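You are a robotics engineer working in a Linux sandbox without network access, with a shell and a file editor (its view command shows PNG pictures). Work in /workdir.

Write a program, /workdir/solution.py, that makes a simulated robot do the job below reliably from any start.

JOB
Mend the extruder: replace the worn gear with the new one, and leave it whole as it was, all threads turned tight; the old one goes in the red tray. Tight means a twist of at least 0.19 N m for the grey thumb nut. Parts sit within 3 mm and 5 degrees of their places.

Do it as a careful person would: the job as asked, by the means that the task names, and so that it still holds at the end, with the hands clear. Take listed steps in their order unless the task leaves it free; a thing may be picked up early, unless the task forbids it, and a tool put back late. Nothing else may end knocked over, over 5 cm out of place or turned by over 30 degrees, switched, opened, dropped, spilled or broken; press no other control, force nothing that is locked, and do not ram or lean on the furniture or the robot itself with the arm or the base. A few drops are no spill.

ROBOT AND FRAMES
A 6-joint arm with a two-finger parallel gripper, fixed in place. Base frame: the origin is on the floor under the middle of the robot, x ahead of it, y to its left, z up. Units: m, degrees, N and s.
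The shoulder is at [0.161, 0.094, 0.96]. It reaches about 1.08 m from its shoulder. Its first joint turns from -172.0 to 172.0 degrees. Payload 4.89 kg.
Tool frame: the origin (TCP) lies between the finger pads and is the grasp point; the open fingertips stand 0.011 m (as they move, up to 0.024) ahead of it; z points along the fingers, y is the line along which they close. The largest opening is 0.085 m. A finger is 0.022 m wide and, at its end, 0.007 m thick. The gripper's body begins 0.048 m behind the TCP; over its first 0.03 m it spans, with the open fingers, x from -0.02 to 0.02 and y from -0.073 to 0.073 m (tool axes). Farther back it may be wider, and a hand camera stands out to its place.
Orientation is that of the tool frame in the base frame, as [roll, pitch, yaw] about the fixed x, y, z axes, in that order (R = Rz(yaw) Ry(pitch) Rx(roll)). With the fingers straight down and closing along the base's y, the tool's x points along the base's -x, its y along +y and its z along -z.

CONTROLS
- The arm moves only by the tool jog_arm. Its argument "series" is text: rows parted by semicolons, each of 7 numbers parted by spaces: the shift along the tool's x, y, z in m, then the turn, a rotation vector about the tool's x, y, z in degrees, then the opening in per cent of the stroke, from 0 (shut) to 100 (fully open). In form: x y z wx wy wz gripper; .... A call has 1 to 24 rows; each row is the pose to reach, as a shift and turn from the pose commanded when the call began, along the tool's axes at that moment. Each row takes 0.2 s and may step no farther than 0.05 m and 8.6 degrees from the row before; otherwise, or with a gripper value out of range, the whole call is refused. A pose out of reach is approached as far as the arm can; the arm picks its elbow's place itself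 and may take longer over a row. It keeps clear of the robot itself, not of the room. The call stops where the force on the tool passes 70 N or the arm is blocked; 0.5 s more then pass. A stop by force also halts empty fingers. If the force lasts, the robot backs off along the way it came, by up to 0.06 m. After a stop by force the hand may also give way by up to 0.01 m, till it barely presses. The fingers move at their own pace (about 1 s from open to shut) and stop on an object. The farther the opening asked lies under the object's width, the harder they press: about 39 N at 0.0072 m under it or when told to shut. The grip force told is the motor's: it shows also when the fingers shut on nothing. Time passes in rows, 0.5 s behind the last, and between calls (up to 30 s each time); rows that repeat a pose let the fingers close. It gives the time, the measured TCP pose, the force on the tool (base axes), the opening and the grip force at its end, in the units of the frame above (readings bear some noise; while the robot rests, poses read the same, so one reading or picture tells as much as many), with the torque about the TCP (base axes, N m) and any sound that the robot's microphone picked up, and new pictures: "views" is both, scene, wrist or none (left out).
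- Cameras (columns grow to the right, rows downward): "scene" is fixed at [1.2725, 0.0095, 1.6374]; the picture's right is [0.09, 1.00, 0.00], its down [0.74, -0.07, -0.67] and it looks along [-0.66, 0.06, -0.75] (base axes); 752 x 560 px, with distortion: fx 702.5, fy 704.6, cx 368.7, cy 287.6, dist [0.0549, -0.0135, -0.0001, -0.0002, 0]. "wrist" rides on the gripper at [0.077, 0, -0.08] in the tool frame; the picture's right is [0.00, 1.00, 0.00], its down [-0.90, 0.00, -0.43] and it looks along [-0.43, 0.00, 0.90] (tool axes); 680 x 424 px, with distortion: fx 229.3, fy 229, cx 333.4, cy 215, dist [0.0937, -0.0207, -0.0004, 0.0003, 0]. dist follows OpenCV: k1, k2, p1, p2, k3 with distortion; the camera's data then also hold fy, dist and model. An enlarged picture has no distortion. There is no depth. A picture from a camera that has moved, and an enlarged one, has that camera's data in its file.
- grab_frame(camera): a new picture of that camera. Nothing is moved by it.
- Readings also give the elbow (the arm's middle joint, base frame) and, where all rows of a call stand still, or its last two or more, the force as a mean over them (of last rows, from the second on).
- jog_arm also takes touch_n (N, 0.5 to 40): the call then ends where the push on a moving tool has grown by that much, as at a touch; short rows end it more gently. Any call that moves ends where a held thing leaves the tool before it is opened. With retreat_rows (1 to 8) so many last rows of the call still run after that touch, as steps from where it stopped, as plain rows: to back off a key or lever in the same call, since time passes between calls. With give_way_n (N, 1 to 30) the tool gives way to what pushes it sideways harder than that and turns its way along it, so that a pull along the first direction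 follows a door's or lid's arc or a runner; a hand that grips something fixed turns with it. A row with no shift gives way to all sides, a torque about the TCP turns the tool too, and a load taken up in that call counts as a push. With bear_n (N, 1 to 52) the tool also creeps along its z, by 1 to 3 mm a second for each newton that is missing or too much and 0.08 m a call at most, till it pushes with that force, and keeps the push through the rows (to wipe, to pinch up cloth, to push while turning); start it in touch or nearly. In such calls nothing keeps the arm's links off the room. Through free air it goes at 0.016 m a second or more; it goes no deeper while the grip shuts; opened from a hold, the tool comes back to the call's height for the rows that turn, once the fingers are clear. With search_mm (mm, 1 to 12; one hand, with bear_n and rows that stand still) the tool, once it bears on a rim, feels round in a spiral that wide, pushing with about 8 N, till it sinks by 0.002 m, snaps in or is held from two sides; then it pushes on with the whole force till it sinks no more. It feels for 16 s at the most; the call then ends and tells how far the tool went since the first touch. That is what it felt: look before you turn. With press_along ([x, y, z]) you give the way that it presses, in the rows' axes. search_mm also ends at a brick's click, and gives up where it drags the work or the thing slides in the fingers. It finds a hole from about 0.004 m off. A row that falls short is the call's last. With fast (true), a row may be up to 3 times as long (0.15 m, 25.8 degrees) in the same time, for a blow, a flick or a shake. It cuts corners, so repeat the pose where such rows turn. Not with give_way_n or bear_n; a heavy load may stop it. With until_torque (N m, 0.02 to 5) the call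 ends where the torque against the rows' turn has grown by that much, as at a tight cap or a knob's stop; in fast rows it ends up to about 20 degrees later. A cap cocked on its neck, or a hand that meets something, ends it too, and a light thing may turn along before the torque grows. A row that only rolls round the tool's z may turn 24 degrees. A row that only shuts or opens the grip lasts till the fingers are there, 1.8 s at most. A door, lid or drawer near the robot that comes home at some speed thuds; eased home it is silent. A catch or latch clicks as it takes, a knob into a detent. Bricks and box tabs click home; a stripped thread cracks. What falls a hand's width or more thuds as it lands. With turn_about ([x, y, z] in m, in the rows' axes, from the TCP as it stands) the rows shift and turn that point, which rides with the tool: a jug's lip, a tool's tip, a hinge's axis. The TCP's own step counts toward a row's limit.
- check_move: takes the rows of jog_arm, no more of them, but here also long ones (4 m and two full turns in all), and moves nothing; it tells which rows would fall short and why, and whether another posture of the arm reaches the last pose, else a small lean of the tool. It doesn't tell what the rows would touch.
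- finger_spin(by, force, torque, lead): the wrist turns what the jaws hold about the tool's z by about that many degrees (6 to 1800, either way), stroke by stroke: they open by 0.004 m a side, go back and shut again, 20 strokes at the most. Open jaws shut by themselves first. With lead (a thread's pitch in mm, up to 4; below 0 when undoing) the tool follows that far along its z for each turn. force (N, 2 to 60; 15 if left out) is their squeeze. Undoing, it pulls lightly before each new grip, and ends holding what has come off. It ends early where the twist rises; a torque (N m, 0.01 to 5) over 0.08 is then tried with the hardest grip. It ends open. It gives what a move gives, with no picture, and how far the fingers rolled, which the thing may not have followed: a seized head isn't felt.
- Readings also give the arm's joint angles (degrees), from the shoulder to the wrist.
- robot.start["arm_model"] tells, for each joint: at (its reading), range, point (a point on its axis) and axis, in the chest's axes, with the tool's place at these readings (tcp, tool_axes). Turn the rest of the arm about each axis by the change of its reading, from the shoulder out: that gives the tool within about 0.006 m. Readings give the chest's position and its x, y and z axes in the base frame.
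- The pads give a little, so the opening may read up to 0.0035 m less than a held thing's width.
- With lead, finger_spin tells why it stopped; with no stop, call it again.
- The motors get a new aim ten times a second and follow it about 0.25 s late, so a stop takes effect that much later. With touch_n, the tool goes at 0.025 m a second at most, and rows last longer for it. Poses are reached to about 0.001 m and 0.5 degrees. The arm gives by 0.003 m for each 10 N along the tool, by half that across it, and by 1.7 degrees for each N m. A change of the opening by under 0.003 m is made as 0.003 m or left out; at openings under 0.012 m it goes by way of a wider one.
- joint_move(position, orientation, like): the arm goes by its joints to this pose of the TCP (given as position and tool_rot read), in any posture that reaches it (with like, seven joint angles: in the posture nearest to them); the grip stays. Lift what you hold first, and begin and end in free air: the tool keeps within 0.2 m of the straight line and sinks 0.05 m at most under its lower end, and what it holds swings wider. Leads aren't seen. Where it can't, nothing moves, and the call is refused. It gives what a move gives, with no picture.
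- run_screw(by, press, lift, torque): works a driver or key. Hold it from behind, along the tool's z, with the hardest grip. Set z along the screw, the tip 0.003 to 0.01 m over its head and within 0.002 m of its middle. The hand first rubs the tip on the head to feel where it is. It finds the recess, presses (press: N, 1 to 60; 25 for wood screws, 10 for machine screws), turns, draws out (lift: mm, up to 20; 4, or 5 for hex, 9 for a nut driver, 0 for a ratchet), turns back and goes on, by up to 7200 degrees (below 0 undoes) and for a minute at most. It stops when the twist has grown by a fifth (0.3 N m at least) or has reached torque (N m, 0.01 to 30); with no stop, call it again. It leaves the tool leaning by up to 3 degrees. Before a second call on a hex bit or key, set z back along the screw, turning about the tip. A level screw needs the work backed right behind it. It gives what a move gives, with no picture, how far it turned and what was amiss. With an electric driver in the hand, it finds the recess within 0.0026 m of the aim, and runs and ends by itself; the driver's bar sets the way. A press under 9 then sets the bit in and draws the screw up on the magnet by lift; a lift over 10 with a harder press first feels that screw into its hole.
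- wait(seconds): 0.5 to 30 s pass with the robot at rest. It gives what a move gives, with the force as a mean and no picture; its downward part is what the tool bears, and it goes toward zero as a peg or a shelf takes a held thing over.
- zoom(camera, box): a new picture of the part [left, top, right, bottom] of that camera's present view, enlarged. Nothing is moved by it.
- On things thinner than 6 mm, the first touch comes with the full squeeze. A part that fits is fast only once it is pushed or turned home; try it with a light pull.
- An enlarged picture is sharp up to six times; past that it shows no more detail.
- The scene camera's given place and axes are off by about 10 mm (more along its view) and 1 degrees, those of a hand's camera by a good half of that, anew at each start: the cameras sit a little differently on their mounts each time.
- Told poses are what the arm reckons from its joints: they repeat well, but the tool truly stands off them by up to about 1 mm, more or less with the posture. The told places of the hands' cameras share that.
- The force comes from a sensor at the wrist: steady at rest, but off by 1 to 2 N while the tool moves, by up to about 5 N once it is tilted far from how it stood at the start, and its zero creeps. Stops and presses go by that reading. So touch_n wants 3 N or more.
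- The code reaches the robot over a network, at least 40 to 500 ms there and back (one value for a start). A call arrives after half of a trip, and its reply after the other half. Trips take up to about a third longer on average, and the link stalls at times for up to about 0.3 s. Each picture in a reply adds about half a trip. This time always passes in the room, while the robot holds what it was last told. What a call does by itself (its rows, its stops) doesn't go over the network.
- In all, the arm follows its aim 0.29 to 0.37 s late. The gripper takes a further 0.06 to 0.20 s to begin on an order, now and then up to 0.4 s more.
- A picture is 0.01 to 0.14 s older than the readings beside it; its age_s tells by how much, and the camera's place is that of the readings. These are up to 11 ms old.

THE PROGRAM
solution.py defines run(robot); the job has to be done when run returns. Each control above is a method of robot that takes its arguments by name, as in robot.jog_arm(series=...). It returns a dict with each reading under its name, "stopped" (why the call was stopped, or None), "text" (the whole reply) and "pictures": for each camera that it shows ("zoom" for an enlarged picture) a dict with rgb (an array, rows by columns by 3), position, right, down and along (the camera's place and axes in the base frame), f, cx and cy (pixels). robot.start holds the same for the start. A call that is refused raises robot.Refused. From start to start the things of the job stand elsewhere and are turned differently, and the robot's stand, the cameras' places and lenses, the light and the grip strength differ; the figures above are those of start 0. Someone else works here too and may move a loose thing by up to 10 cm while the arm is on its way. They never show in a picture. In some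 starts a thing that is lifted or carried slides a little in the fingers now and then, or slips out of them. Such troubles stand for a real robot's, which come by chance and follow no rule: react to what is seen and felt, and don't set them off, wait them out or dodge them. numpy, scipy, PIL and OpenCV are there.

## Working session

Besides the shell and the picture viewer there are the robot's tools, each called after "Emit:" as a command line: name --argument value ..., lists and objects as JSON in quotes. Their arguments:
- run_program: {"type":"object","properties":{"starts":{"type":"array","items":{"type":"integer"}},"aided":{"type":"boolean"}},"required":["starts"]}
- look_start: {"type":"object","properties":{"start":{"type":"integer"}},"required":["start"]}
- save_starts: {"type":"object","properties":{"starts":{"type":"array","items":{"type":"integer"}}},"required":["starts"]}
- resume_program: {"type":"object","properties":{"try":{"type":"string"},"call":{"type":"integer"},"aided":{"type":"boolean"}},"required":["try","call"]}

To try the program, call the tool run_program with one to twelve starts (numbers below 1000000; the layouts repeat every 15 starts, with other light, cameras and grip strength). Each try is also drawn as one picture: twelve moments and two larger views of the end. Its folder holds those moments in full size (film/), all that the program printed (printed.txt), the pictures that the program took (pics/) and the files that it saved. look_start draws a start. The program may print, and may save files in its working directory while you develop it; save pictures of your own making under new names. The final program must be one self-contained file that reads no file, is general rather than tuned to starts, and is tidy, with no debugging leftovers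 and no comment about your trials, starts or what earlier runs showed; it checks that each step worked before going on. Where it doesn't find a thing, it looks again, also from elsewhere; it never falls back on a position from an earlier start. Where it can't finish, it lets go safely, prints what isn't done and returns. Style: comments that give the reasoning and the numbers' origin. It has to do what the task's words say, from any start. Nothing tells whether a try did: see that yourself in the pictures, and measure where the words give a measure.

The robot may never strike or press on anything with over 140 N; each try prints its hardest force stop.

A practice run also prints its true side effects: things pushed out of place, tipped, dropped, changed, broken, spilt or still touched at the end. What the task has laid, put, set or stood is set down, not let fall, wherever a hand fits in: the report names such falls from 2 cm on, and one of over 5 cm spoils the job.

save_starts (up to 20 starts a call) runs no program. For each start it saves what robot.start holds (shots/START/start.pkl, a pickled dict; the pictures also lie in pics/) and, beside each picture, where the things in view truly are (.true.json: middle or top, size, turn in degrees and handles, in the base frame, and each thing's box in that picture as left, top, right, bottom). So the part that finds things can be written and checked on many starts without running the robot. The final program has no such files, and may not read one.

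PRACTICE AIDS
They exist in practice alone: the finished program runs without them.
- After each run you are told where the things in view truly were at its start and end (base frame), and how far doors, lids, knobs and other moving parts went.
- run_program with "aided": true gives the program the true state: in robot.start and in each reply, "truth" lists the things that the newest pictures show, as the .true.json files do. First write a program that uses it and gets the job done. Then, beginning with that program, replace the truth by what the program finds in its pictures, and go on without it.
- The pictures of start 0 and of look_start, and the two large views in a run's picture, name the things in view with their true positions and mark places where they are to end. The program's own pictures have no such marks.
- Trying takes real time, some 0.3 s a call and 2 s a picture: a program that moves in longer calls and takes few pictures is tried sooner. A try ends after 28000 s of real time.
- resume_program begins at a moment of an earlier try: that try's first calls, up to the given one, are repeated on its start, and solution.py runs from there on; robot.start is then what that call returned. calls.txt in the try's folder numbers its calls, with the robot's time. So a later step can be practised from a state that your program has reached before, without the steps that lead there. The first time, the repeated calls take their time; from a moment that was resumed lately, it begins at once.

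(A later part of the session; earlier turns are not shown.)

View /workdir/pics/a.png

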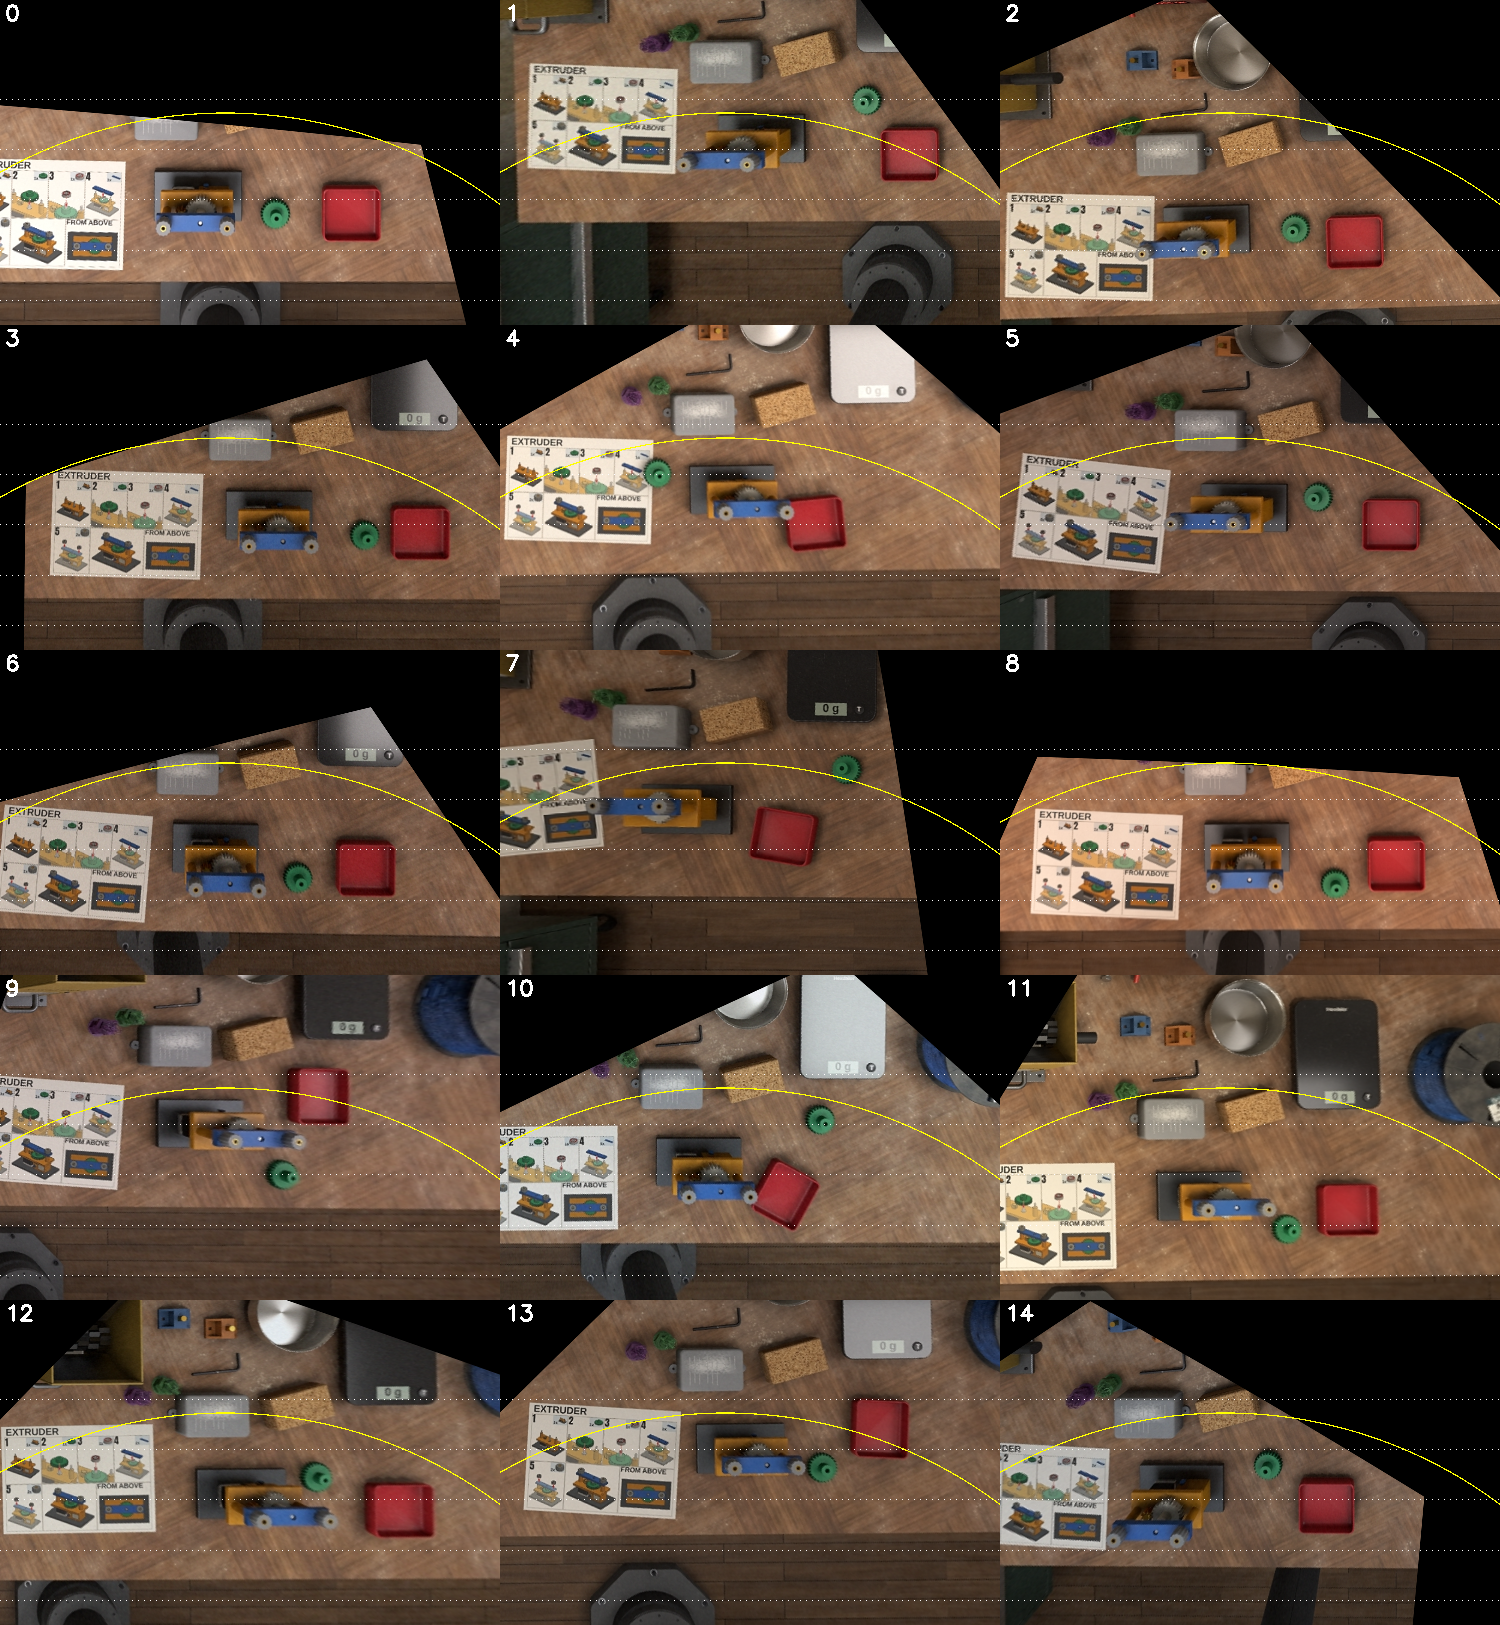

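```bash
cd /workdir; cat > dev/base.py <<'EOF'
import numpy as np, cv2, pickle
from scipy.spatial.transform import Rotation as Rot

def Rm(rpy): return Rot.from_euler('xyz', rpy, degrees=True).as_matrix()
DOWN = np.diag([-1.,1.,-1.])
def Rz(a): return Rot.from_euler('z', a, degrees=True).as_matrix()
def Ry(a): return Rot.from_euler('y', a, degrees=True).as_matrix()
def Rx(a): return Rot.from_euler('x', a, degrees=True).as_matrix()
def tip(w): return 0.011 + np.sqrt(0.0575**2 - (0.037-(0.085-w)/2)**2) - 0.044
def pct(w): return float(np.clip(w/0.085*100, 0, 100))
KEEP = ('joint angles','elbow','chest position','chest axes','joints allow')
def show(tag, r):
    print('##', tag, ' | '.join(l for l in r['text'].split('\n') if not l.startswith(KEEP)), 'j6', r['joint angles'][6])
def truth(r, names=None):
    for t in r.get('truth', []):
        if names is None or any(n in t['name'] for n in names): print('   T', t['name'], t.get('centre', t.get('top')), t['yaw'], t.get('tilt'))

class Arm:
    def __init__(s, robot, grip=100):
        s.r = robot; s.grip = grip; s.take(robot.start); s.sync(); s.shots = []
    def take(s, rep):
        s.last = rep
        s.p = np.array(rep['position'], float); s.R = Rm(rep['tool_rot'])
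        return rep
    def sync(s): s.cp, s.cR = s.p.copy(), s.R.copy()
    def rows(s, rows, **kw):
        rep = s.take(s.r.jog_arm(series='; '.join(' '.join('%.6f'%v for v in r) for r in rows), **kw))
        if rep['stopped'] or 'bear_n' in kw or 'give_way_n' in kw: s.sync()
        else:
            s.cp = s.cp + s.cR @ np.array(rows[-1][:3]); s.cR = s.cR @ Rot.from_rotvec(rows[-1][3:6], degrees=True).as_matrix()
        return rep
    def go(s, p, R=None, grip=None, step=0.04, hold=0, **kw):
        if R is None: R = s.cR
        if grip is not None: s.grip = grip
        p = np.array(p, float)
        while True:
            d = s.cR.T @ (p - s.cp); w = Rot.from_matrix(s.cR.T @ R).as_rotvec(degrees=True)
            n = max(1, int(np.ceil(max(np.linalg.norm(d)/step, np.linalg.norm(w)/8))))
            m = min(n, 24-hold)
            rows = [list(d*(i+1)/n)+list(w*(i+1)/n)+[s.grip] for i in range(m)]
            rows += [rows[-1]]*hold
            rep = s.rows(rows, **kw)
            if m == n or rep['stopped']: return rep
    def exact(s, p, R):
        p = np.array(p, float)
        s.go(p+[0,0,0.006], R); s.go(p+[0,0,0.003], R); s.sync(); return s.go(p, R)
    def set(s, grip):
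        s.grip = grip; return s.rows([[0]*6+[grip]]*3)
    def zoom(s, name, P, rad, names=None):
        c = s.p + s.R @ [0.077,0,-0.08]; d = s.R.T @ (np.array(P)-c)
        x, y, z = d[1], d@[-0.903,0,-0.429], d@[-0.429,0,0.903]
        x/=z; y/=z; k = 1+0.0937*(x*x+y*y)-0.0207*(x*x+y*y)**2
        u, v = 333.4+229.3*x*k, 215+229*y*k; h = max(35.5, 229*rad/z); w = h*680/424
        box = [int(max(0,u-w)), int(max(0,v-h)), int(min(680,u+w)), int(min(424,v+h))]
        r = s.r.zoom(camera='wrist', box=box)
        s.shots.append(dict(name=name, box=box, pic=r['pictures']['zoom'], p=s.p.copy(), R=s.R.copy(), w=s.last['gripper_width'], truth=r.get('truth')))
        if names: truth(r, names)
    def save(s): pickle.dump(s.shots, open('shots.pkl','wb'))
EOF
cat > dev/e6.py <<'EOF'
def unscrew(a, N):
    a.go([*N, 0.96], DOWN, grip=pct(0.036))
    r = a.exact([*N, 0.921], DOWN); show('at nut', r)
    for k in range(9):
        back = 165 - a.last['joint angles'][6] if k else 150
        n = int(np.ceil(abs(back)/23.9))
        r = a.rows([[0,0,0,0,0,back*(i+1)/n,a.grip] for i in range(n)]); show('back', r)
        a.grip = 0
        n = 14; turn = -330 if k else -300; up = 0.001*abs(turn)/360 + 0.0012
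        rows = [[0]*6+[0]] + [[0,0,-up*(i+1)/n,0,0,turn*(i+1)/n,0] for i in range(n)]
        rows += [rows[-1]]*3
        r = a.rows(rows); show('undo', r)
        if r['mean force'][2] > -1.5: break
        a.grip = pct(0.036)
        r = a.rows([[0,0,0.0012,0,0,0,0],[0,0,0.0012,0,0,0,a.grip]])
    a.zoom('nut off', a.p-[0,0,0.012], 0.02, ['nut'])
    r = a.go(a.p+[0,0,0.02], None, step=0.005, touch_n=5); show('lift', r)
    a.go(a.p+[0,0,0.003], DOWN)
    a.zoom('nut held', a.p-[0,0,0.012], 0.03, ['nut'])

def park(a, xy, R, w, name):
    a.go([*xy, a.p[2]], R)
    a.go([*xy, 0.835], R)
    r = a.go([*xy, 0.815], R, step=0.002, touch_n=3); show('touch', r)
    r = a.set(pct(w)); show('open', r)
    a.go([*xy, 0.86], R); a.zoom(name+' parked', [*xy,0.81], 0.04, [name])
    a.go([*xy, 0.97], R)

def run(robot):
    a = Arm(robot)
    E = np.array([0.82, 0.05])
    try:
        for yaw, dz in ((0,0),(90,0),(170,0),(0,0.06),(-90,0)):
            R = Rz(yaw)@DOWN
            a.go(np.array([*E, 0.96+dz]) - 0.02*R[:,0], R); a.zoom('cal', [*E,0.9], 0.07)
        unscrew(a, [0.82,-0.004]); park(a, [0.72,-0.03], DOWN, 0.04, 'nut')
        unscrew(a, [0.82,0.104]); park(a, [0.72,0.02], DOWN, 0.04, 'nut')
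        R = Rz(-90)@DOWN
        a.go([*E,0.96], R, grip=pct(0.045)); a.zoom('bridge on', [*E,0.895], 0.06, ['bridge'])
        a.exact([*E,0.912], R); show('grip', a.set(0)); a.zoom('bridge gripped', [*E,0.895], 0.06, ['bridge'])
        show('lift', a.go([*E,0.935], R, step=0.003, touch_n=8)); a.zoom('bridge held', a.p-[0,0,0.017], 0.06, ['bridge'])
        a.go([*E,0.96], R); a.zoom('bridge held', a.p-[0,0,0.017], 0.06, ['bridge'])
        park(a, [0.72,0.13], R, 0.045, 'bridge')
        G = np.array([0.82,0.042])
        a.go([*G,0.96], DOWN, grip=pct(0.036)); a.zoom('bare', [*E,0.887], 0.05, ['bearing'])
        a.go([*G,0.92], DOWN); a.zoom('bearing on', [*G,0.887], 0.02)
        a.exact([*G,0.905], DOWN); show('grip', a.set(0)); a.zoom('bearing gripped', [*G,0.887], 0.02, ['bearing'])
        show('lift', a.go([*G,0.925], DOWN, step=0.002, touch_n=8)); a.zoom('bearing held', a.p-[0,0,0.017], 0.03, ['bearing','gear'])
        a.go([*G,0.95], DOWN)
        park(a, [0.71,-0.08], DOWN, 0.036, 'bearing')
        a.go([*G,0.94], DOWN); a.zoom('worn on', [*G,0.88], 0.035, ['gear'])
        a.exact([*G,0.895], DOWN); show('grip', a.set(0)); a.zoom('gear gripped', [*G,0.88], 0.035, ['gear'])
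        show('lift', a.go([*G,0.94], DOWN, step=0.002, touch_n=8)); a.zoom('gear held', a.p-[0,0,0.015], 0.04, ['gear'])
        a.go([*G,0.96], DOWN)
        T = [0.79,-0.245]
        a.go([*T,0.96], DOWN); a.zoom('tray', [*T,0.81], 0.08); a.go([*T,0.855], DOWN)
        show('touch', a.go([*T,0.825], DOWN, step=0.002, touch_n=3)); a.set(pct(0.036)); a.go([*T,0.96], DOWN); a.zoom('tray', [*T,0.81], 0.08, ['gear'])
        a.go([*G,0.96], DOWN); a.zoom('empty', [*E,0.88], 0.05)
        a.go([*G,0.92], DOWN); a.zoom('empty', [*G,0.87], 0.03)
        a.go([*G,0.96], DOWN, views='both')
    finally:
        a.save()
EOF
cat dev/base.py dev/e6.py > solution.py
```

```text
(no output)
```

Emit:
run_program --starts '[0]' --aided true

```text
start 0: the program ran to its end; ended at 247 s after 124 calls; force stops 2, the hardest at 80 N; side effects: fd base was pushed out of place; picture: runs/007_start0/film.png
truly, at the start (base frame, m): new gear middle [0.785, -0.1, 0.811], turned -34.0 degrees; blue bridge middle [0.82, 0.05, 0.891], turned -90.0 degrees; grey thumb nut middle [0.82, 0.104, 0.902], turned -90.0 degrees; grey thumb nut middle [0.82, -0.004, 0.902], turned -90.0 degrees; worn gear middle [0.82, 0.042, 0.869], turned -90.0 degrees; tray top [0.79, -0.245, 0.804], turned -90.0 degrees
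truly, at the end (base frame, m): new gear middle [0.799, -0.135, 0.811], turned -28.0 degrees; blue bridge middle [0.759, -0.016, 0.892], turned -45.0 degrees; grey thumb nut middle [0.721, 0.023, 0.904], turned 14.0 degrees; grey thumb nut middle [0.701, -0.043, 0.807], turned -145.0 degrees; worn gear middle [0.764, -0.021, 0.869], turned -45.0 degrees; tray top [0.79, -0.241, 0.804], turned -90.0 degrees; extruder middle [0.759, -0.016, 0.851], turned -45.0 degrees; grey printed cover middle [0.975, 0.11, 0.815], turned -90.0 degrees; sanding block middle [0.99, -0.05, 0.815], turned -75.0 degrees; hex key middle [1.07, 0.09, 0.802], turned -85.0 degrees; green misprint middle [1.03, 0.195, 0.817], turned -90.0 degrees; purple misprint middle [1.01, 0.25, 0.818], turned -90.0 degrees; red tray middle [0.79, -0.241, 0.81], turned -90.0 degrees; extruder leaflet middle [0.781, 0.342, 0.8], turned -91.0 degrees; brass insert of the orange mount middle [1.14, 0.08, 0.824], slid to 0.0 (shut 0.0, open 0.01); orange printed mount middle [1.14, 0.08, 0.81], turned -90.0 degrees
truly, parts that move: brass insert of the orange mount slides from 0 (shut) to 10 (open) mm: 0 at the start, 0 to 0 on the way, 0 at the end; kitchen scale tare button slides from 0 (shut) to 2 (open) mm: -0 at the start, -0 to -0 on the way, -0 at the end
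0.9048] | tool_rot: [179.9, -0.1, 179.9] | wrist_force: [0.3, 0.1, 0.6] | mean force: [0.11, 0.06, 0.77] | torque: [0.0, 0.03, 0.02] | gripper_width: 0.0 | grasp_force: 31.8 | stops so far: 2, the hardest at 80 N j6 -6.9
## lift clock: 197.7 | position: [0.8203, 0.0423, 0.9246] | tool_rot: [179.9, -0.1, 179.9] | wrist_force: [0.3, 0.4, 0.2] | torque: [-0.07, 0.03, 0.0] | gripper_width: 0.0 | grasp_force: 30.5 | stops so far: 2, the hardest at 80 N j6 -6.9
   T new gear [0.799, -0.135, 0.811] -28.0 0
   T worn gear [0.764, -0.022, 0.869] -45.0 0
## touch clock: 205.2 | position: [0.7105, -0.0805, 0.8238] | tool_rot: [-179.8, 0.0, 179.9] | wrist_force: [0.7, 0.3, 0.9] | torque: [-0.06, 0.05, 0.01] | gripper_width: 0.0 | grasp_force: 31.5 | stops so far: 2, the hardest at 80 N | stopped in row 8: the force on the tool changed by as much as was asked; the commanded pose now lies on the row's line, as far along as the tool got j6 -18.7
## open clock: 207.4 | position: [0.71, -0.082, 0.8242] | tool_rot: [-179.7, -0.1, -180.0] | wrist_force: [-1.6, -3.6, 1.4] | mean force: [-1.62, -3.43, 1.42] | torque: [-0.07, 0.06, 0.08] | gripper_width: 0.0364 | grasp_force: 0.0 | stops so far: 2, the hardest at 80 N j6 -18.9
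   T new gear [0.799, -0.135, 0.811] -28.0 0
   T worn gear [0.764, -0.021, 0.869] -45.0 0
## grip clock: 220.3 | position: [0.82, 0.042, 0.8952] | tool_rot: [-179.7, -0.1, 180.0] | wrist_force: [-0.1, 0.4, 0.7] | mean force: [-0.17, 0.48, 0.57] | torque: [-0.05, -0.02, 0.02] | gripper_width: 0.0 | grasp_force: 31.4 | stops so far: 2, the hardest at 80 N j6 -6.9
   T new gear [0.799, -0.135, 0.811] -28.0 0
   T worn gear [0.764, -0.021, 0.869] -45.0 0
## lift clock: 226.2 | position: [0.8199, 0.042, 0.9407] | tool_rot: [-179.7, -0.1, 180.0] | wrist_force: [0.0, 0.1, 0.0] | torque: [-0.02, 0.0, -0.01] | gripper_width: 0.0 | grasp_force: 31.8 | stops so far: 2, the hardest at 80 N j6 -6.9
   T new gear [0.799, -0.135, 0.811] -28.0 0
   T worn gear [0.764, -0.021, 0.869] -45.0 0
## touch clock: 236.8 | position: [0.7916, -0.2449, 0.8276] | tool_rot: [-179.9, 0.0, -179.9] | wrist_force: [0.1, 0.4, 0.9] | torque: [-0.09, -0.01, 0.02] | gripper_width: 0.0 | grasp_force: 31.6 | stops so far: 2, the hardest at 80 N | stopped in row 16: the force on the tool changed by as much as was asked; the commanded pose now lies on the row's line, as far along as the tool got j6 -28.6
   T new gear [0.799, -0.135, 0.811] -28.0 0
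   T worn gear [0.764, -0.021, 0.869] -45.0 0
```

```bash
cd /workdir; d=$(ls -d runs/* | tail -1); echo $d; cat $d/printed.txt | sed 's/gripper_width/w/; s/grasp_force/gf/; s/position/p/; s/tool_rot/r/; s/wrist_force/F/; s/mean force/mF/; s/torque/T/'
```

```text
runs/007_start0
## at nut clock: 27.7 | p: [0.82, -0.0031, 0.9215] | r: [179.7, 0.1, -179.7] | F: [-0.6, 0.4, 0.4] | T: [-0.08, -0.09, 0.01] | w: 0.036 | gf: 0.0 j6 -10.8
## back clock: 30.1 | p: [0.8199, -0.0033, 0.9212] | r: [-179.9, -0.2, 30.2] | F: [0.3, 0.1, 0.0] | T: [-0.01, 0.04, 0.02] | w: 0.036 | gf: 0.1 j6 139.3
## undo clock: 35.0 | p: [0.8205, -0.0045, 0.9224] | r: [-180.0, 0.1, -29.6] | F: [-0.5, -3.0, -2.4] | mF: [-0.32, -2.52, -2.63] | T: [0.02, -0.02, 0.0] | w: 0.026 | gf: 38.8 j6 -160.9
## back clock: 40.3 | p: [0.8203, -0.0033, 0.9219] | r: [-179.9, -0.2, 4.2] | F: [0.1, 0.3, -0.2] | T: [-0.04, 0.01, 0.0] | w: 0.0356 | gf: 0.0 j6 165.3
## undo clock: 45.3 | p: [0.8207, -0.0043, 0.9231] | r: [-180.0, 0.0, -25.5] | F: [-0.3, -2.7, -2.2] | mF: [-0.71, -2.66, -2.42] | T: [-0.07, 0.0, -0.01] | w: 0.026 | gf: 39.0 j6 -165.0
## back clock: 50.9 | p: [0.8208, -0.0032, 0.9232] | r: [-179.7, 0.1, 4.3] | F: [0.4, 0.1, 0.3] | T: [-0.03, 0.05, 0.01] | w: 0.0356 | gf: 0.1 j6 165.3
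## undo clock: 56.0 | p: [0.8206, -0.0044, 0.9245] | r: [180.0, 0.0, -25.6] | F: [3.0, -2.7, -2.7] | mF: [0.57, -2.5, -2.4] | T: [-0.14, 0.0, -0.02] | w: 0.026 | gf: 38.8 j6 -164.9
## back clock: 61.5 | p: [0.8202, -0.003, 0.9242] | r: [-179.8, -0.1, 4.5] | F: [-0.1, 0.3, -0.1] | T: [-0.05, -0.02, 0.02] | w: 0.0356 | gf: 0.0 j6 165.1
## undo clock: 66.6 | p: [0.8204, -0.0044, 0.9251] | r: [180.0, 0.0, -25.2] | F: [-0.6, -3.4, -2.9] | mF: [-0.34, -3.06, -2.82] | T: [0.05, -0.03, -0.01] | w: 0.026 | gf: 38.8 j6 -165.3
## back clock: 72.1 | p: [0.8204, -0.0034, 0.9252] | r: [-179.7, 0.2, 4.6] | F: [0.2, -0.1, -0.1] | T: [0.01, 0.02, 0.02] | w: 0.0356 | gf: 0.2 j6 164.9
## undo clock: 77.2 | p: [0.8204, -0.0043, 0.9261] | r: [-179.9, 0.0, -25.1] | F: [0.3, -2.7, -1.9] | mF: [0.29, -2.49, -1.85] | T: [-0.01, 0.0, -0.02] | w: 0.026 | gf: 38.9 j6 -165.4
## back clock: 82.5 | p: [0.8206, -0.0033, 0.9262] | r: [-179.9, 0.0, 4.3] | F: [-0.1, 0.2, 0.2] | T: [-0.04, -0.02, 0.0] | w: 0.0356 | gf: 0.3 j6 165.3
## undo clock: 87.5 | p: [0.8207, -0.0046, 0.9271] | r: [-180.0, 0.0, -25.7] | F: [2.5, -3.4, -2.6] | mF: [0.89, -2.93, -2.44] | T: [-0.06, -0.06, -0.01] | w: 0.026 | gf: 38.7 j6 -164.8
## back clock: 92.8 | p: [0.8203, -0.0037, 0.9268] | r: [-179.7, 0.1, 4.2] | F: [0.8, 0.0, 0.1] | T: [-0.01, 0.1, 0.01] | w: 0.0356 | gf: 0.1 j6 165.3
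## undo clock: 97.7 | p: [0.8204, -0.0041, 0.9288] | r: [-179.9, 0.2, -25.5] | F: [0.5, -0.5, 0.1] | mF: [0.46, -1.82, -0.01] | T: [-0.01, 0.05, 0.01] | w: 0.026 | gf: 38.7 j6 -165.0
   T grey thumb nut [0.82, 0.104, 0.902] -90.0 0
   T grey thumb nut [0.82, -0.004, 0.91] 30.0 0
## lift clock: 100.1 | p: [0.8203, -0.0038, 0.9488] | r: [-179.9, 0.2, -25.6] | F: [-0.2, -0.1, -0.2] | T: [0.01, -0.04, 0.0] | w: 0.026 | gf: 38.5 j6 -164.9
   T grey thumb nut [0.82, 0.104, 0.902] -90.0 0
   T grey thumb nut [0.821, -0.004, 0.933] -124.0 0
## touch clock: 110.9 | p: [0.7203, -0.0298, 0.8262] | r: [179.8, 0.0, -179.7] | F: [0.0, -0.2, 1.1] | T: [0.01, -0.01, 0.03] | w: 0.026 | gf: 38.6 | stopped in row 8: the force on the tool changed by as much as was asked; the commanded pose now lies on the row's line, as far along as the tool got j6 -14.6
## open clock: 112.6 | p: [0.7203, -0.0298, 0.8262] | r: [179.8, -0.1, -179.7] | F: [-0.2, 0.6, 0.5] | mF: [0.04, 0.24, 0.35] | T: [-0.08, -0.02, 0.02] | w: 0.0396 | gf: 0.0 j6 -14.6
   T grey thumb nut [0.82, 0.104, 0.902] -90.0 0
   T grey thumb nut [0.721, -0.03, 0.807] -124.0 0
## at nut clock: 121.2 | p: [0.8203, 0.1039, 0.9212] | r: [-179.7, -0.1, -179.7] | F: [0.2, 0.0, 0.6] | T: [-0.01, 0.04, 0.01] | w: 0.0356 | gf: 0.2 j6 -2.5
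## back clock: 123.5 | p: [0.8203, 0.1039, 0.9209] | r: [180.0, 0.1, 30.2] | F: [0.1, 0.1, -0.1] | T: [-0.02, 0.01, 0.01] | w: 0.0356 | gf: 0.0 j6 147.6
## undo clock: 128.7 | p: [0.8201, 0.1039, 0.922] | r: [-180.0, -0.3, -29.8] | F: [-0.6, -3.1, -1.9] | mF: [-0.27, -2.83, -1.76] | T: [0.13, -0.18, 0.01] | w: 0.026 | gf: 39.2 j6 -152.5
## back clock: 134.0 | p: [0.8206, 0.1043, 0.9218] | r: [179.7, 0.1, 12.5] | F: [0.1, 0.0, -0.1] | T: [0.0, 0.01, 0.0] | w: 0.0356 | gf: 0.1 j6 165.4
## undo clock: 139.1 | p: [0.8204, 0.1039, 0.9225] | r: [179.8, -0.2, -17.4] | F: [-0.3, -0.3, -1.4] | mF: [-0.04, -1.26, -1.29] | T: [-0.01, -0.04, 0.03] | w: 0.0252 | gf: 39.2 j6 -164.8
   T grey thumb nut [0.82, 0.104, 0.904] 180.0 0
   T grey thumb nut [0.721, -0.03, 0.807] -124.0 0
## lift clock: 140.8 | p: [0.8205, 0.1049, 0.9224] | r: [179.7, -0.2, -17.4] | F: [-0.5, 2.2, -1.3] | T: [-0.25, 0.09, 0.02] | w: 0.0252 | gf: 39.0 | stopped in row 2: the force on the tool changed by as much as was asked; the commanded pose now lies on the row's line, as far along as the tool got j6 -164.7
   T grey thumb nut [0.821, 0.104, 0.905] 17.0 0
   T grey thumb nut [0.721, -0.03, 0.807] -124.0 0
## touch clock: 150.9 | p: [0.7194, 0.0213, 0.92] | r: [179.3, 0.1, -180.0] | F: [-4.1, -0.4, -2.5] | T: [0.16, 0.07, 0.01] | w: 0.0252 | gf: 39.1 | stops so far: 1, the hardest at 70 N | stopped in row 3: the force on the tool changed by as much as was asked; the commanded pose now lies on the row's line, as far along as the tool got j6 -10.1
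## open clock: 153.7 | p: [0.7194, 0.0213, 0.92] | r: [179.4, 0.1, -180.0] | F: [0.1, 0.2, 0.3] | mF: [-0.04, -0.08, 0.38] | T: [-0.04, 0.02, 0.01] | w: 0.0404 | gf: 0.0 | stops so far: 1, the hardest at 70 N j6 -10.1
   T grey thumb nut [0.72, 0.021, 0.904] 15.0 0
   T grey thumb nut [0.703, -0.048, 0.807] -146.0 0
   T blue bridge [0.758, -0.017, 0.892] -44.0 0
## grip clock: 166.9 | p: [0.8198, 0.0496, 0.9125] | r: [180.0, 0.0, 89.8] | F: [-0.5, 0.0, 0.7] | mF: [-0.25, 0.26, 0.61] | T: [0.01, -0.08, 0.01] | w: 0.0 | gf: 30.7 | stops so far: 2, the hardest at 80 N j6 83.8
   T blue bridge [0.758, -0.017, 0.892] -44.0 0
## lift clock: 169.8 | p: [0.8198, 0.0497, 0.9351] | r: [180.0, 0.0, 89.8] | F: [0.1, 0.2, 0.5] | T: [-0.03, 0.0, -0.02] | w: 0.0 | gf: 29.5 | stops so far: 2, the hardest at 80 N j6 83.8
   T blue bridge [0.758, -0.017, 0.892] -44.0 0
   T blue bridge [0.758, -0.017, 0.892] -44.0 0
## touch clock: 177.9 | p: [0.7201, 0.13, 0.824] | r: [180.0, 0.0, 89.8] | F: [0.1, 0.6, 1.2] | T: [-0.08, 0.02, 0.01] | w: 0.0 | gf: 30.2 | stops so far: 2, the hardest at 80 N | stopped in row 8: the force on the tool changed by as much as was asked; the commanded pose now lies on the row's line, as far along as the tool got j6 89.9
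## open clock: 180.0 | p: [0.7202, 0.13, 0.8242] | r: [179.9, 0.0, 89.8] | F: [0.1, 0.5, 0.8] | mF: [0.01, 0.36, 0.92] | T: [-0.09, 0.01, 0.01] | w: 0.0448 | gf: 0.1 | stops so far: 2, the hardest at 80 N j6 89.9
   T blue bridge [0.758, -0.017, 0.892] -44.0 0
## grip clock: 194.1 | p: [0.8201, 0.0422, 0.9048] | r: [179.9, -0.1, 179.9] | F: [0.3, 0.1, 0.6] | mF: [0.11, 0.06, 0.77] | T: [0.0, 0.03, 0.02] | w: 0.0 | gf: 31.8 | stops so far: 2, the hardest at 80 N j6 -6.9
## lift clock: 197.7 | p: [0.8203, 0.0423, 0.9246] | r: [179.9, -0.1, 179.9] | F: [0.3, 0.4, 0.2] | T: [-0.07, 0.03, 0.0] | w: 0.0 | gf: 30.5 | stops so far: 2, the hardest at 80 N j6 -6.9
   T new gear [0.799, -0.135, 0.811] -28.0 0
   T worn gear [0.764, -0.022, 0.869] -45.0 0
## touch clock: 205.2 | p: [0.7105, -0.0805, 0.8238] | r: [-179.8, 0.0, 179.9] | F: [0.7, 0.3, 0.9] | T: [-0.06, 0.05, 0.01] | w: 0.0 | gf: 31.5 | stops so far: 2, the hardest at 80 N | stopped in row 8: the force on the tool changed by as much as was asked; the commanded pose now lies on the row's line, as far along as the tool got j6 -18.7
## open clock: 207.4 | p: [0.71, -0.082, 0.8242] | r: [-179.7, -0.1, -180.0] | F: [-1.6, -3.6, 1.4] | mF: [-1.62, -3.43, 1.42] | T: [-0.07, 0.06, 0.08] | w: 0.0364 | gf: 0.0 | stops so far: 2, the hardest at 80 N j6 -18.9
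   T new gear [0.799, -0.135, 0.811] -28.0 0
   T worn gear [0.764, -0.021, 0.869] -45.0 0
## grip clock: 220.3 | p: [0.82, 0.042, 0.8952] | r: [-179.7, -0.1, 180.0] | F: [-0.1, 0.4, 0.7] | mF: [-0.17, 0.48, 0.57] | T: [-0.05, -0.02, 0.02] | w: 0.0 | gf: 31.4 | stops so far: 2, the hardest at 80 N j6 -6.9
   T new gear [0.799, -0.135, 0.811] -28.0 0
   T worn gear [0.764, -0.021, 0.869] -45.0 0
## lift clock: 226.2 | p: [0.8199, 0.042, 0.9407] | r: [-179.7, -0.1, 180.0] | F: [0.0, 0.1, 0.0] | T: [-0.02, 0.0, -0.01] | w: 0.0 | gf: 31.8 | stops so far: 2, the hardest at 80 N j6 -6.9
   T new gear [0.799, -0.135, 0.811] -28.0 0
   T worn gear [0.764, -0.021, 0.869] -45.0 0
## touch clock: 236.8 | p: [0.7916, -0.2449, 0.8276] | r: [-179.9, 0.0, -179.9] | F: [0.1, 0.4, 0.9] | T: [-0.09, -0.01, 0.02] | w: 0.0 | gf: 31.6 | stops so far: 2, the hardest at 80 N | stopped in row 16: the force on the tool changed by as much as was asked; the commanded pose now lies on the row's line, as far along as the tool got j6 -28.6
   T new gear [0.799, -0.135, 0.811] -28.0 0
   T worn gear [0.764, -0.021, 0.869] -45.0 0
```

```bash
cd /workdir; cat > dev/e7.py <<'EOF'
def run(robot):
    a = Arm(robot, 50)
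    def cmd(p, R, tag, **kw):
        r = a.go(p, R, **kw)
        print('%-14s'%tag, r['clock'], 'err mm', np.round((a.p-p)*1000,2), 'rot', np.round(Rot.from_matrix(a.R @ R.T).as_rotvec(degrees=True),2), 'F', r['wrist_force'], r.get('mean force'))
    P = np.array([0.72, -0.1, 0.98])
    rng = np.random.default_rng(0)
    cmd(P, DOWN, 'go')
    for k in range(4):
        cmd(P+[0.05,0.05,0.03], Rz(40)@DOWN, 'away')
        cmd(P+[0,0,0.006], DOWN, 'back')
        cmd(P+[0,0,0.006], DOWN, ' same')
        cmd(P+[0,0,0.003], DOWN, ' -3')
        cmd(P+[0,0,0.0], DOWN, ' -3')
        cmd(P+[0,0,-0.003], DOWN, ' -3 hold', hold=2)
    for k in range(4):
        cmd(P+[0.05,0.05,0.03], Rz(40)@DOWN, 'away')
        cmd(P, DOWN, 'back hold', hold=3)
    for k in range(8):
        cmd(P+[0,0,-0.003*k], Rot.from_rotvec(rng.normal(size=3)*0.2, degrees=True).as_matrix()@DOWN, 'smallrot')
    for k in range(8):
        cmd(P+[*(rng.normal(size=2)*0.0005),-0.021+0.003*k], DOWN, 'smallxy')
    for k in range(6):
        cmd(P+[0,0,0.02], DOWN, 'up')
        cmd(P, DOWN, 'down slow', step=0.002)
    for k in range(4):
        cmd(P+[0,0,0.02], DOWN, 'up')
        cmd(P, DOWN, 'down touch', step=0.002, touch_n=4)
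    a.rows([[0,0,0,0,0,165*(i+1)/8,50] for i in range(8)])
    for k in range(4):
        s = -330 if k%2==0 else 330
        r = a.rows([[0,0,0,0,0,s*min(14,i+1)/14,50] for i in range(17)]); show('spin', r); print(np.round((a.p-P)*1000,2))
EOF
cat dev/base.py dev/e7.py > solution.py
```

```text
(no output)
```

Emit:
run_program --starts '[0,15]' --aided true

```text
start 0: the program ran to its end; ended at 139 s after 74 calls; force stops 0; side effects: none; picture: runs/008_start0/film.png
truly, at the start (base frame, m): new gear middle [0.785, -0.1, 0.811], turned -34.0 degrees; blue bridge middle [0.82, 0.05, 0.891], turned -90.0 degrees; grey thumb nut middle [0.82, 0.104, 0.902], turned -90.0 degrees; grey thumb nut middle [0.82, -0.004, 0.902], turned -90.0 degrees; worn gear middle [0.82, 0.042, 0.869], turned -90.0 degrees; tray top [0.79, -0.245, 0.804], turned -90.0 degrees
truly, at the end (base frame, m): new gear middle [0.785, -0.1, 0.811], turned -34.0 degrees; blue bridge middle [0.82, 0.05, 0.891], turned -90.0 degrees; grey thumb nut middle [0.82, 0.104, 0.902], turned -90.0 degrees; grey thumb nut middle [0.82, -0.004, 0.902], turned -90.0 degrees; worn gear middle [0.82, 0.042, 0.869], turned -90.0 degrees; tray top [0.79, -0.245, 0.804], turned -90.0 degrees; extruder middle [0.82, 0.05, 0.851], turned -90.0 degrees; red tray middle [0.79, -0.245, 0.81], turned -90.0 degrees; sanding block middle [0.99, -0.05, 0.815], turned -75.0 degrees; grey printed cover middle [0.975, 0.11, 0.815], turned -90.0 degrees
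truly, parts that move: kitchen scale tare button slides from 0 (shut) to 2 (open) mm: -0 at the start, -0 to -0 on the way, -0 at the end; brass insert of the orange mount slides from 0 (shut) to 10 (open) mm: 0 at the start, 0 to 0 on the way, 0 at the end
86.1 err mm [-0.2  0.5  0. ] rot [-0.  -0.2 -0. ] F [-0.4, 0.1, 0.0] None
down slow      89.2 err mm [0.8 0.5 0.1] rot [-0.  -0.1 -0. ] F [-0.1, -0.1, 0.1] None
up             90.4 err mm [ 0.6  0.7 -0.3] rot [-0.  -0.2 -0. ] F [0.0, -0.5, -0.1] None
down slow      93.5 err mm [0.4 0.6 0.4] rot [-0.  -0.1 -0. ] F [0.1, -0.1, 0.2] None
up             94.7 err mm [0.3 0.5 0.3] rot [-0.  -0.2 -0. ] F [-0.2, 0.4, 0.1] None
down slow      97.8 err mm [0.4 0.7 0.1] rot [-0.  -0.1 -0. ] F [0.0, -0.4, 0.8] None
up             99.0 err mm [0.3 0.5 0.1] rot [-0.  -0.2 -0. ] F [0.1, -0.3, 0.0] None
down slow      102.1 err mm [ 0.1  0.3 -0.5] rot [-0.  -0.1 -0. ] F [0.1, 0.2, 0.4] None
up             103.3 err mm [0.1 0.8 0.3] rot [-0.  -0.2 -0. ] F [0.0, -0.2, 0.3] None
down touch     106.4 err mm [ 0.4  0.4 -0.1] rot [-0.  -0.1 -0. ] F [-0.3, 0.0, 0.0] None
up             107.6 err mm [0.2 0.6 0.7] rot [-0.  -0.2 -0. ] F [0.3, 0.2, 0.1] None
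down touch     110.7 err mm [0.1 0.7 0.1] rot [-0.  -0.1 -0. ] F [0.2, 0.1, 0.6] None
up             111.8 err mm [-0.1  0.7  0.2] rot [-0.  -0.2 -0. ] F [0.2, -0.1, 0.2] None
down touch     115.0 err mm [0.8 0.5 0.4] rot [-0.  -0.1 -0. ] F [-0.4, -0.4, 0.0] None
up             116.2 err mm [0.6 0.5 0.4] rot [-0.  -0.2 -0. ] F [0.0, 0.1, -0.3] None
down touch     119.3 err mm [0.4 0.5 0. ] rot [-0.  -0.1 -0. ] F [-0.3, 0.0, 0.5] None
## spin clock: 125.6 | position: [0.7204, -0.0992, 0.9799] | tool_rot: [179.9, 0.0, -24.5] | wrist_force: [0.1, 0.0, 0.5] | torque: [0.01, 0.0, 0.0] | gripper_width: 0.0428 | grasp_force: 0.1 | out of reach, approached as far as the arm can: row 14 (row 14: joint 6 at its end (1 is at the shoulder); short by 0.001 m and 10.0 degrees) j6 -175.6
[ 0.4  0.8 -0.1]
## spin clock: 130.0 | position: [0.7204, -0.0986, 0.9801] | tool_rot: [179.9, 0.2, 5.4] | wrist_force: [0.0, -0.3, 0.0] | mean force: [0.01, -0.16, 0.19] | torque: [0.04, -0.01, 0.01] | gripper_width: 0.0428 | grasp_force: 0.1 j6 154.6
[0.4 1.4 0.1]
## spin clock: 134.3 | position: [0.7205, -0.0984, 0.9803] | tool_rot: [179.8, -0.1, -24.8] | wrist_force: [0.3, -0.4, 0.2] | mean force: [0.16, -0.27, 0.08] | torque: [0.05, 0.03, 0.01] | gripper_width: 0.0428 | grasp_force: 0.1 j6 -175.2
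[0.5 1.6 0.3]
## spin clock: 138.6 | position: [0.7203, -0.0985, 0.9801] | tool_rot: [-179.9, 0.0, 5.2] | wrist_force: [0.0, -0.7, 0.4] | mean force: [0.1, -0.46, 0.14] | torque: [0.1, 0.0, 0.0] | gripper_width: 0.0428 | grasp_force: 0.0 j6 154.7
[0.3 1.5 0.1]

start 15: the program ran to its end; ended at 139 s after 74 calls; force stops 0; side effects: none; picture: runs/008_start15/film.png
truly, at the start (base frame, m): new gear middle [0.785, -0.1, 0.811], turned -34.0 degrees; blue bridge middle [0.82, 0.05, 0.891], turned -90.0 degrees; grey thumb nut middle [0.82, 0.104, 0.902], turned -90.0 degrees; grey thumb nut middle [0.82, -0.004, 0.902], turned -90.0 degrees; worn gear middle [0.82, 0.042, 0.869], turned -90.0 degrees; tray top [0.79, -0.245, 0.804], turned -90.0 degrees; extruder middle [0.82, 0.05, 0.851], turned -90.0 degrees
truly, at the end (base frame, m): new gear middle [0.785, -0.1, 0.811], turned -34.0 degrees; blue bridge middle [0.82, 0.05, 0.891], turned -90.0 degrees; grey thumb nut middle [0.82, 0.104, 0.902], turned -90.0 degrees; grey thumb nut middle [0.82, -0.004, 0.902], turned -90.0 degrees; worn gear middle [0.82, 0.042, 0.869], turned -90.0 degrees; tray top [0.79, -0.245, 0.804], turned -90.0 degrees; extruder middle [0.82, 0.05, 0.851], turned -90.0 degrees; red tray middle [0.79, -0.245, 0.81], turned -90.0 degrees; sanding block middle [0.99, -0.05, 0.815], turned -75.0 degrees; grey printed cover middle [0.975, 0.11, 0.815], turned -90.0 degrees; kitchen scale tare button middle [1.014, -0.285, 0.819], slid to -0.0 (shut 0.0, open 0.002); hex key middle [1.07, 0.09, 0.802], turned -85.0 degrees; kitchen scale middle [1.1, -0.23, 0.809], turned -90.0 degrees
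truly, parts that move: kitchen scale tare button slides from 0 (shut) to 2 (open) mm: -0 at the start, -0 to -0 on the way, -0 at the end; brass insert of the orange mount slides from 0 (shut) to 10 (open) mm: 0 at the start, 0 to 0 on the way, 0 at the end
0.4] rot [-0.2 -0.1  0.2] F [-0.7, 0.1, -0.7] None
down slow      89.5 err mm [0.4 0.5 0.1] rot [-0.2 -0.1  0.2] F [-0.8, 0.2, -0.2] None
up             90.7 err mm [0.1 0.5 0.1] rot [-0.2 -0.1  0.2] F [-0.7, 0.0, -0.5] None
down slow      93.8 err mm [0.1 0.5 0.1] rot [-0.2 -0.1  0.2] F [-0.2, 0.3, 0.5] None
up             95.0 err mm [0.1 0.7 0.1] rot [-0.2 -0.1  0.2] F [-0.8, 0.1, -0.4] None
down slow      98.2 err mm [ 0.2  0.3 -0.1] rot [-0.2 -0.1  0.2] F [-0.9, 0.1, 0.1] None
up             99.3 err mm [0.2 0.4 0.3] rot [-0.2 -0.1  0.2] F [-0.3, 0.2, 0.0] None
down slow      102.5 err mm [0.2 0.7 0.1] rot [-0.2 -0.1  0.2] F [-0.5, 0.0, 0.0] None
up             103.7 err mm [ 0.   0.6 -0.2] rot [-0.2 -0.1  0.2] F [-0.4, 0.2, -0.5] None
down touch     106.8 err mm [0.5 0.5 0.1] rot [-0.2 -0.1  0.2] F [-0.4, 0.1, -0.2] None
up             108.0 err mm [0.4 0.6 0.3] rot [-0.2 -0.1  0.2] F [-0.8, 0.1, -0.2] None
down touch     111.2 err mm [0.3 0.4 0.3] rot [-0.2 -0.1  0.2] F [-0.6, 0.2, 0.0] None
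up             112.3 err mm [ 0.   0.5 -0.2] rot [-0.2 -0.1  0.2] F [-0.2, -0.1, 0.0] None
down touch     115.5 err mm [0.3 0.8 0.3] rot [-0.2 -0.1  0.2] F [-0.7, 0.0, 0.3] None
up             116.7 err mm [0.  0.6 0.1] rot [-0.2 -0.1  0.2] F [-0.5, 0.7, -0.7] None
down touch     119.8 err mm [ 0.8  0.6 -0.1] rot [-0.2 -0.1  0.2] F [-0.2, 0.5, 0.4] None
## spin clock: 126.1 | position: [0.7207, -0.0986, 0.98] | tool_rot: [179.8, 0.0, -24.6] | wrist_force: [-0.4, 0.0, -0.2] | torque: [-0.01, -0.07, -0.01] | gripper_width: 0.0428 | grasp_force: 0.1 | out of reach, approached as far as the arm can: row 14 (row 14: joint 6 at its end (1 is at the shoulder); short by 0.001 m and 10.0 degrees) j6 -175.4
[0.7 1.4 0. ]
## spin clock: 130.5 | position: [0.7206, -0.0987, 0.9801] | tool_rot: [-179.8, 0.1, 5.4] | wrist_force: [-0.3, 0.4, -0.2] | mean force: [-0.09, 0.26, -0.33] | torque: [-0.08, -0.03, 0.01] | gripper_width: 0.0428 | grasp_force: 0.0 j6 154.5
[0.6 1.3 0.1]
## spin clock: 134.9 | position: [0.7207, -0.0987, 0.9802] | tool_rot: [-180.0, 0.0, -24.7] | wrist_force: [-0.7, -0.1, 0.1] | mean force: [-0.47, 0.22, -0.18] | torque: [0.01, -0.11, 0.0] | gripper_width: 0.0428 | grasp_force: 0.1 j6 -175.4
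[0.7 1.3 0.2]
## spin clock: 139.2 | position: [0.7206, -0.0986, 0.9802] | tool_rot: [180.0, 0.2, 5.4] | wrist_force: [-0.5, 0.3, 0.0] | mean force: [-0.53, 0.25, -0.24] | torque: [-0.07, -0.06, -0.02] | gripper_width: 0.0428 | grasp_force: 0.0 j6 154.6
[0.6 1.4 0.2]
```

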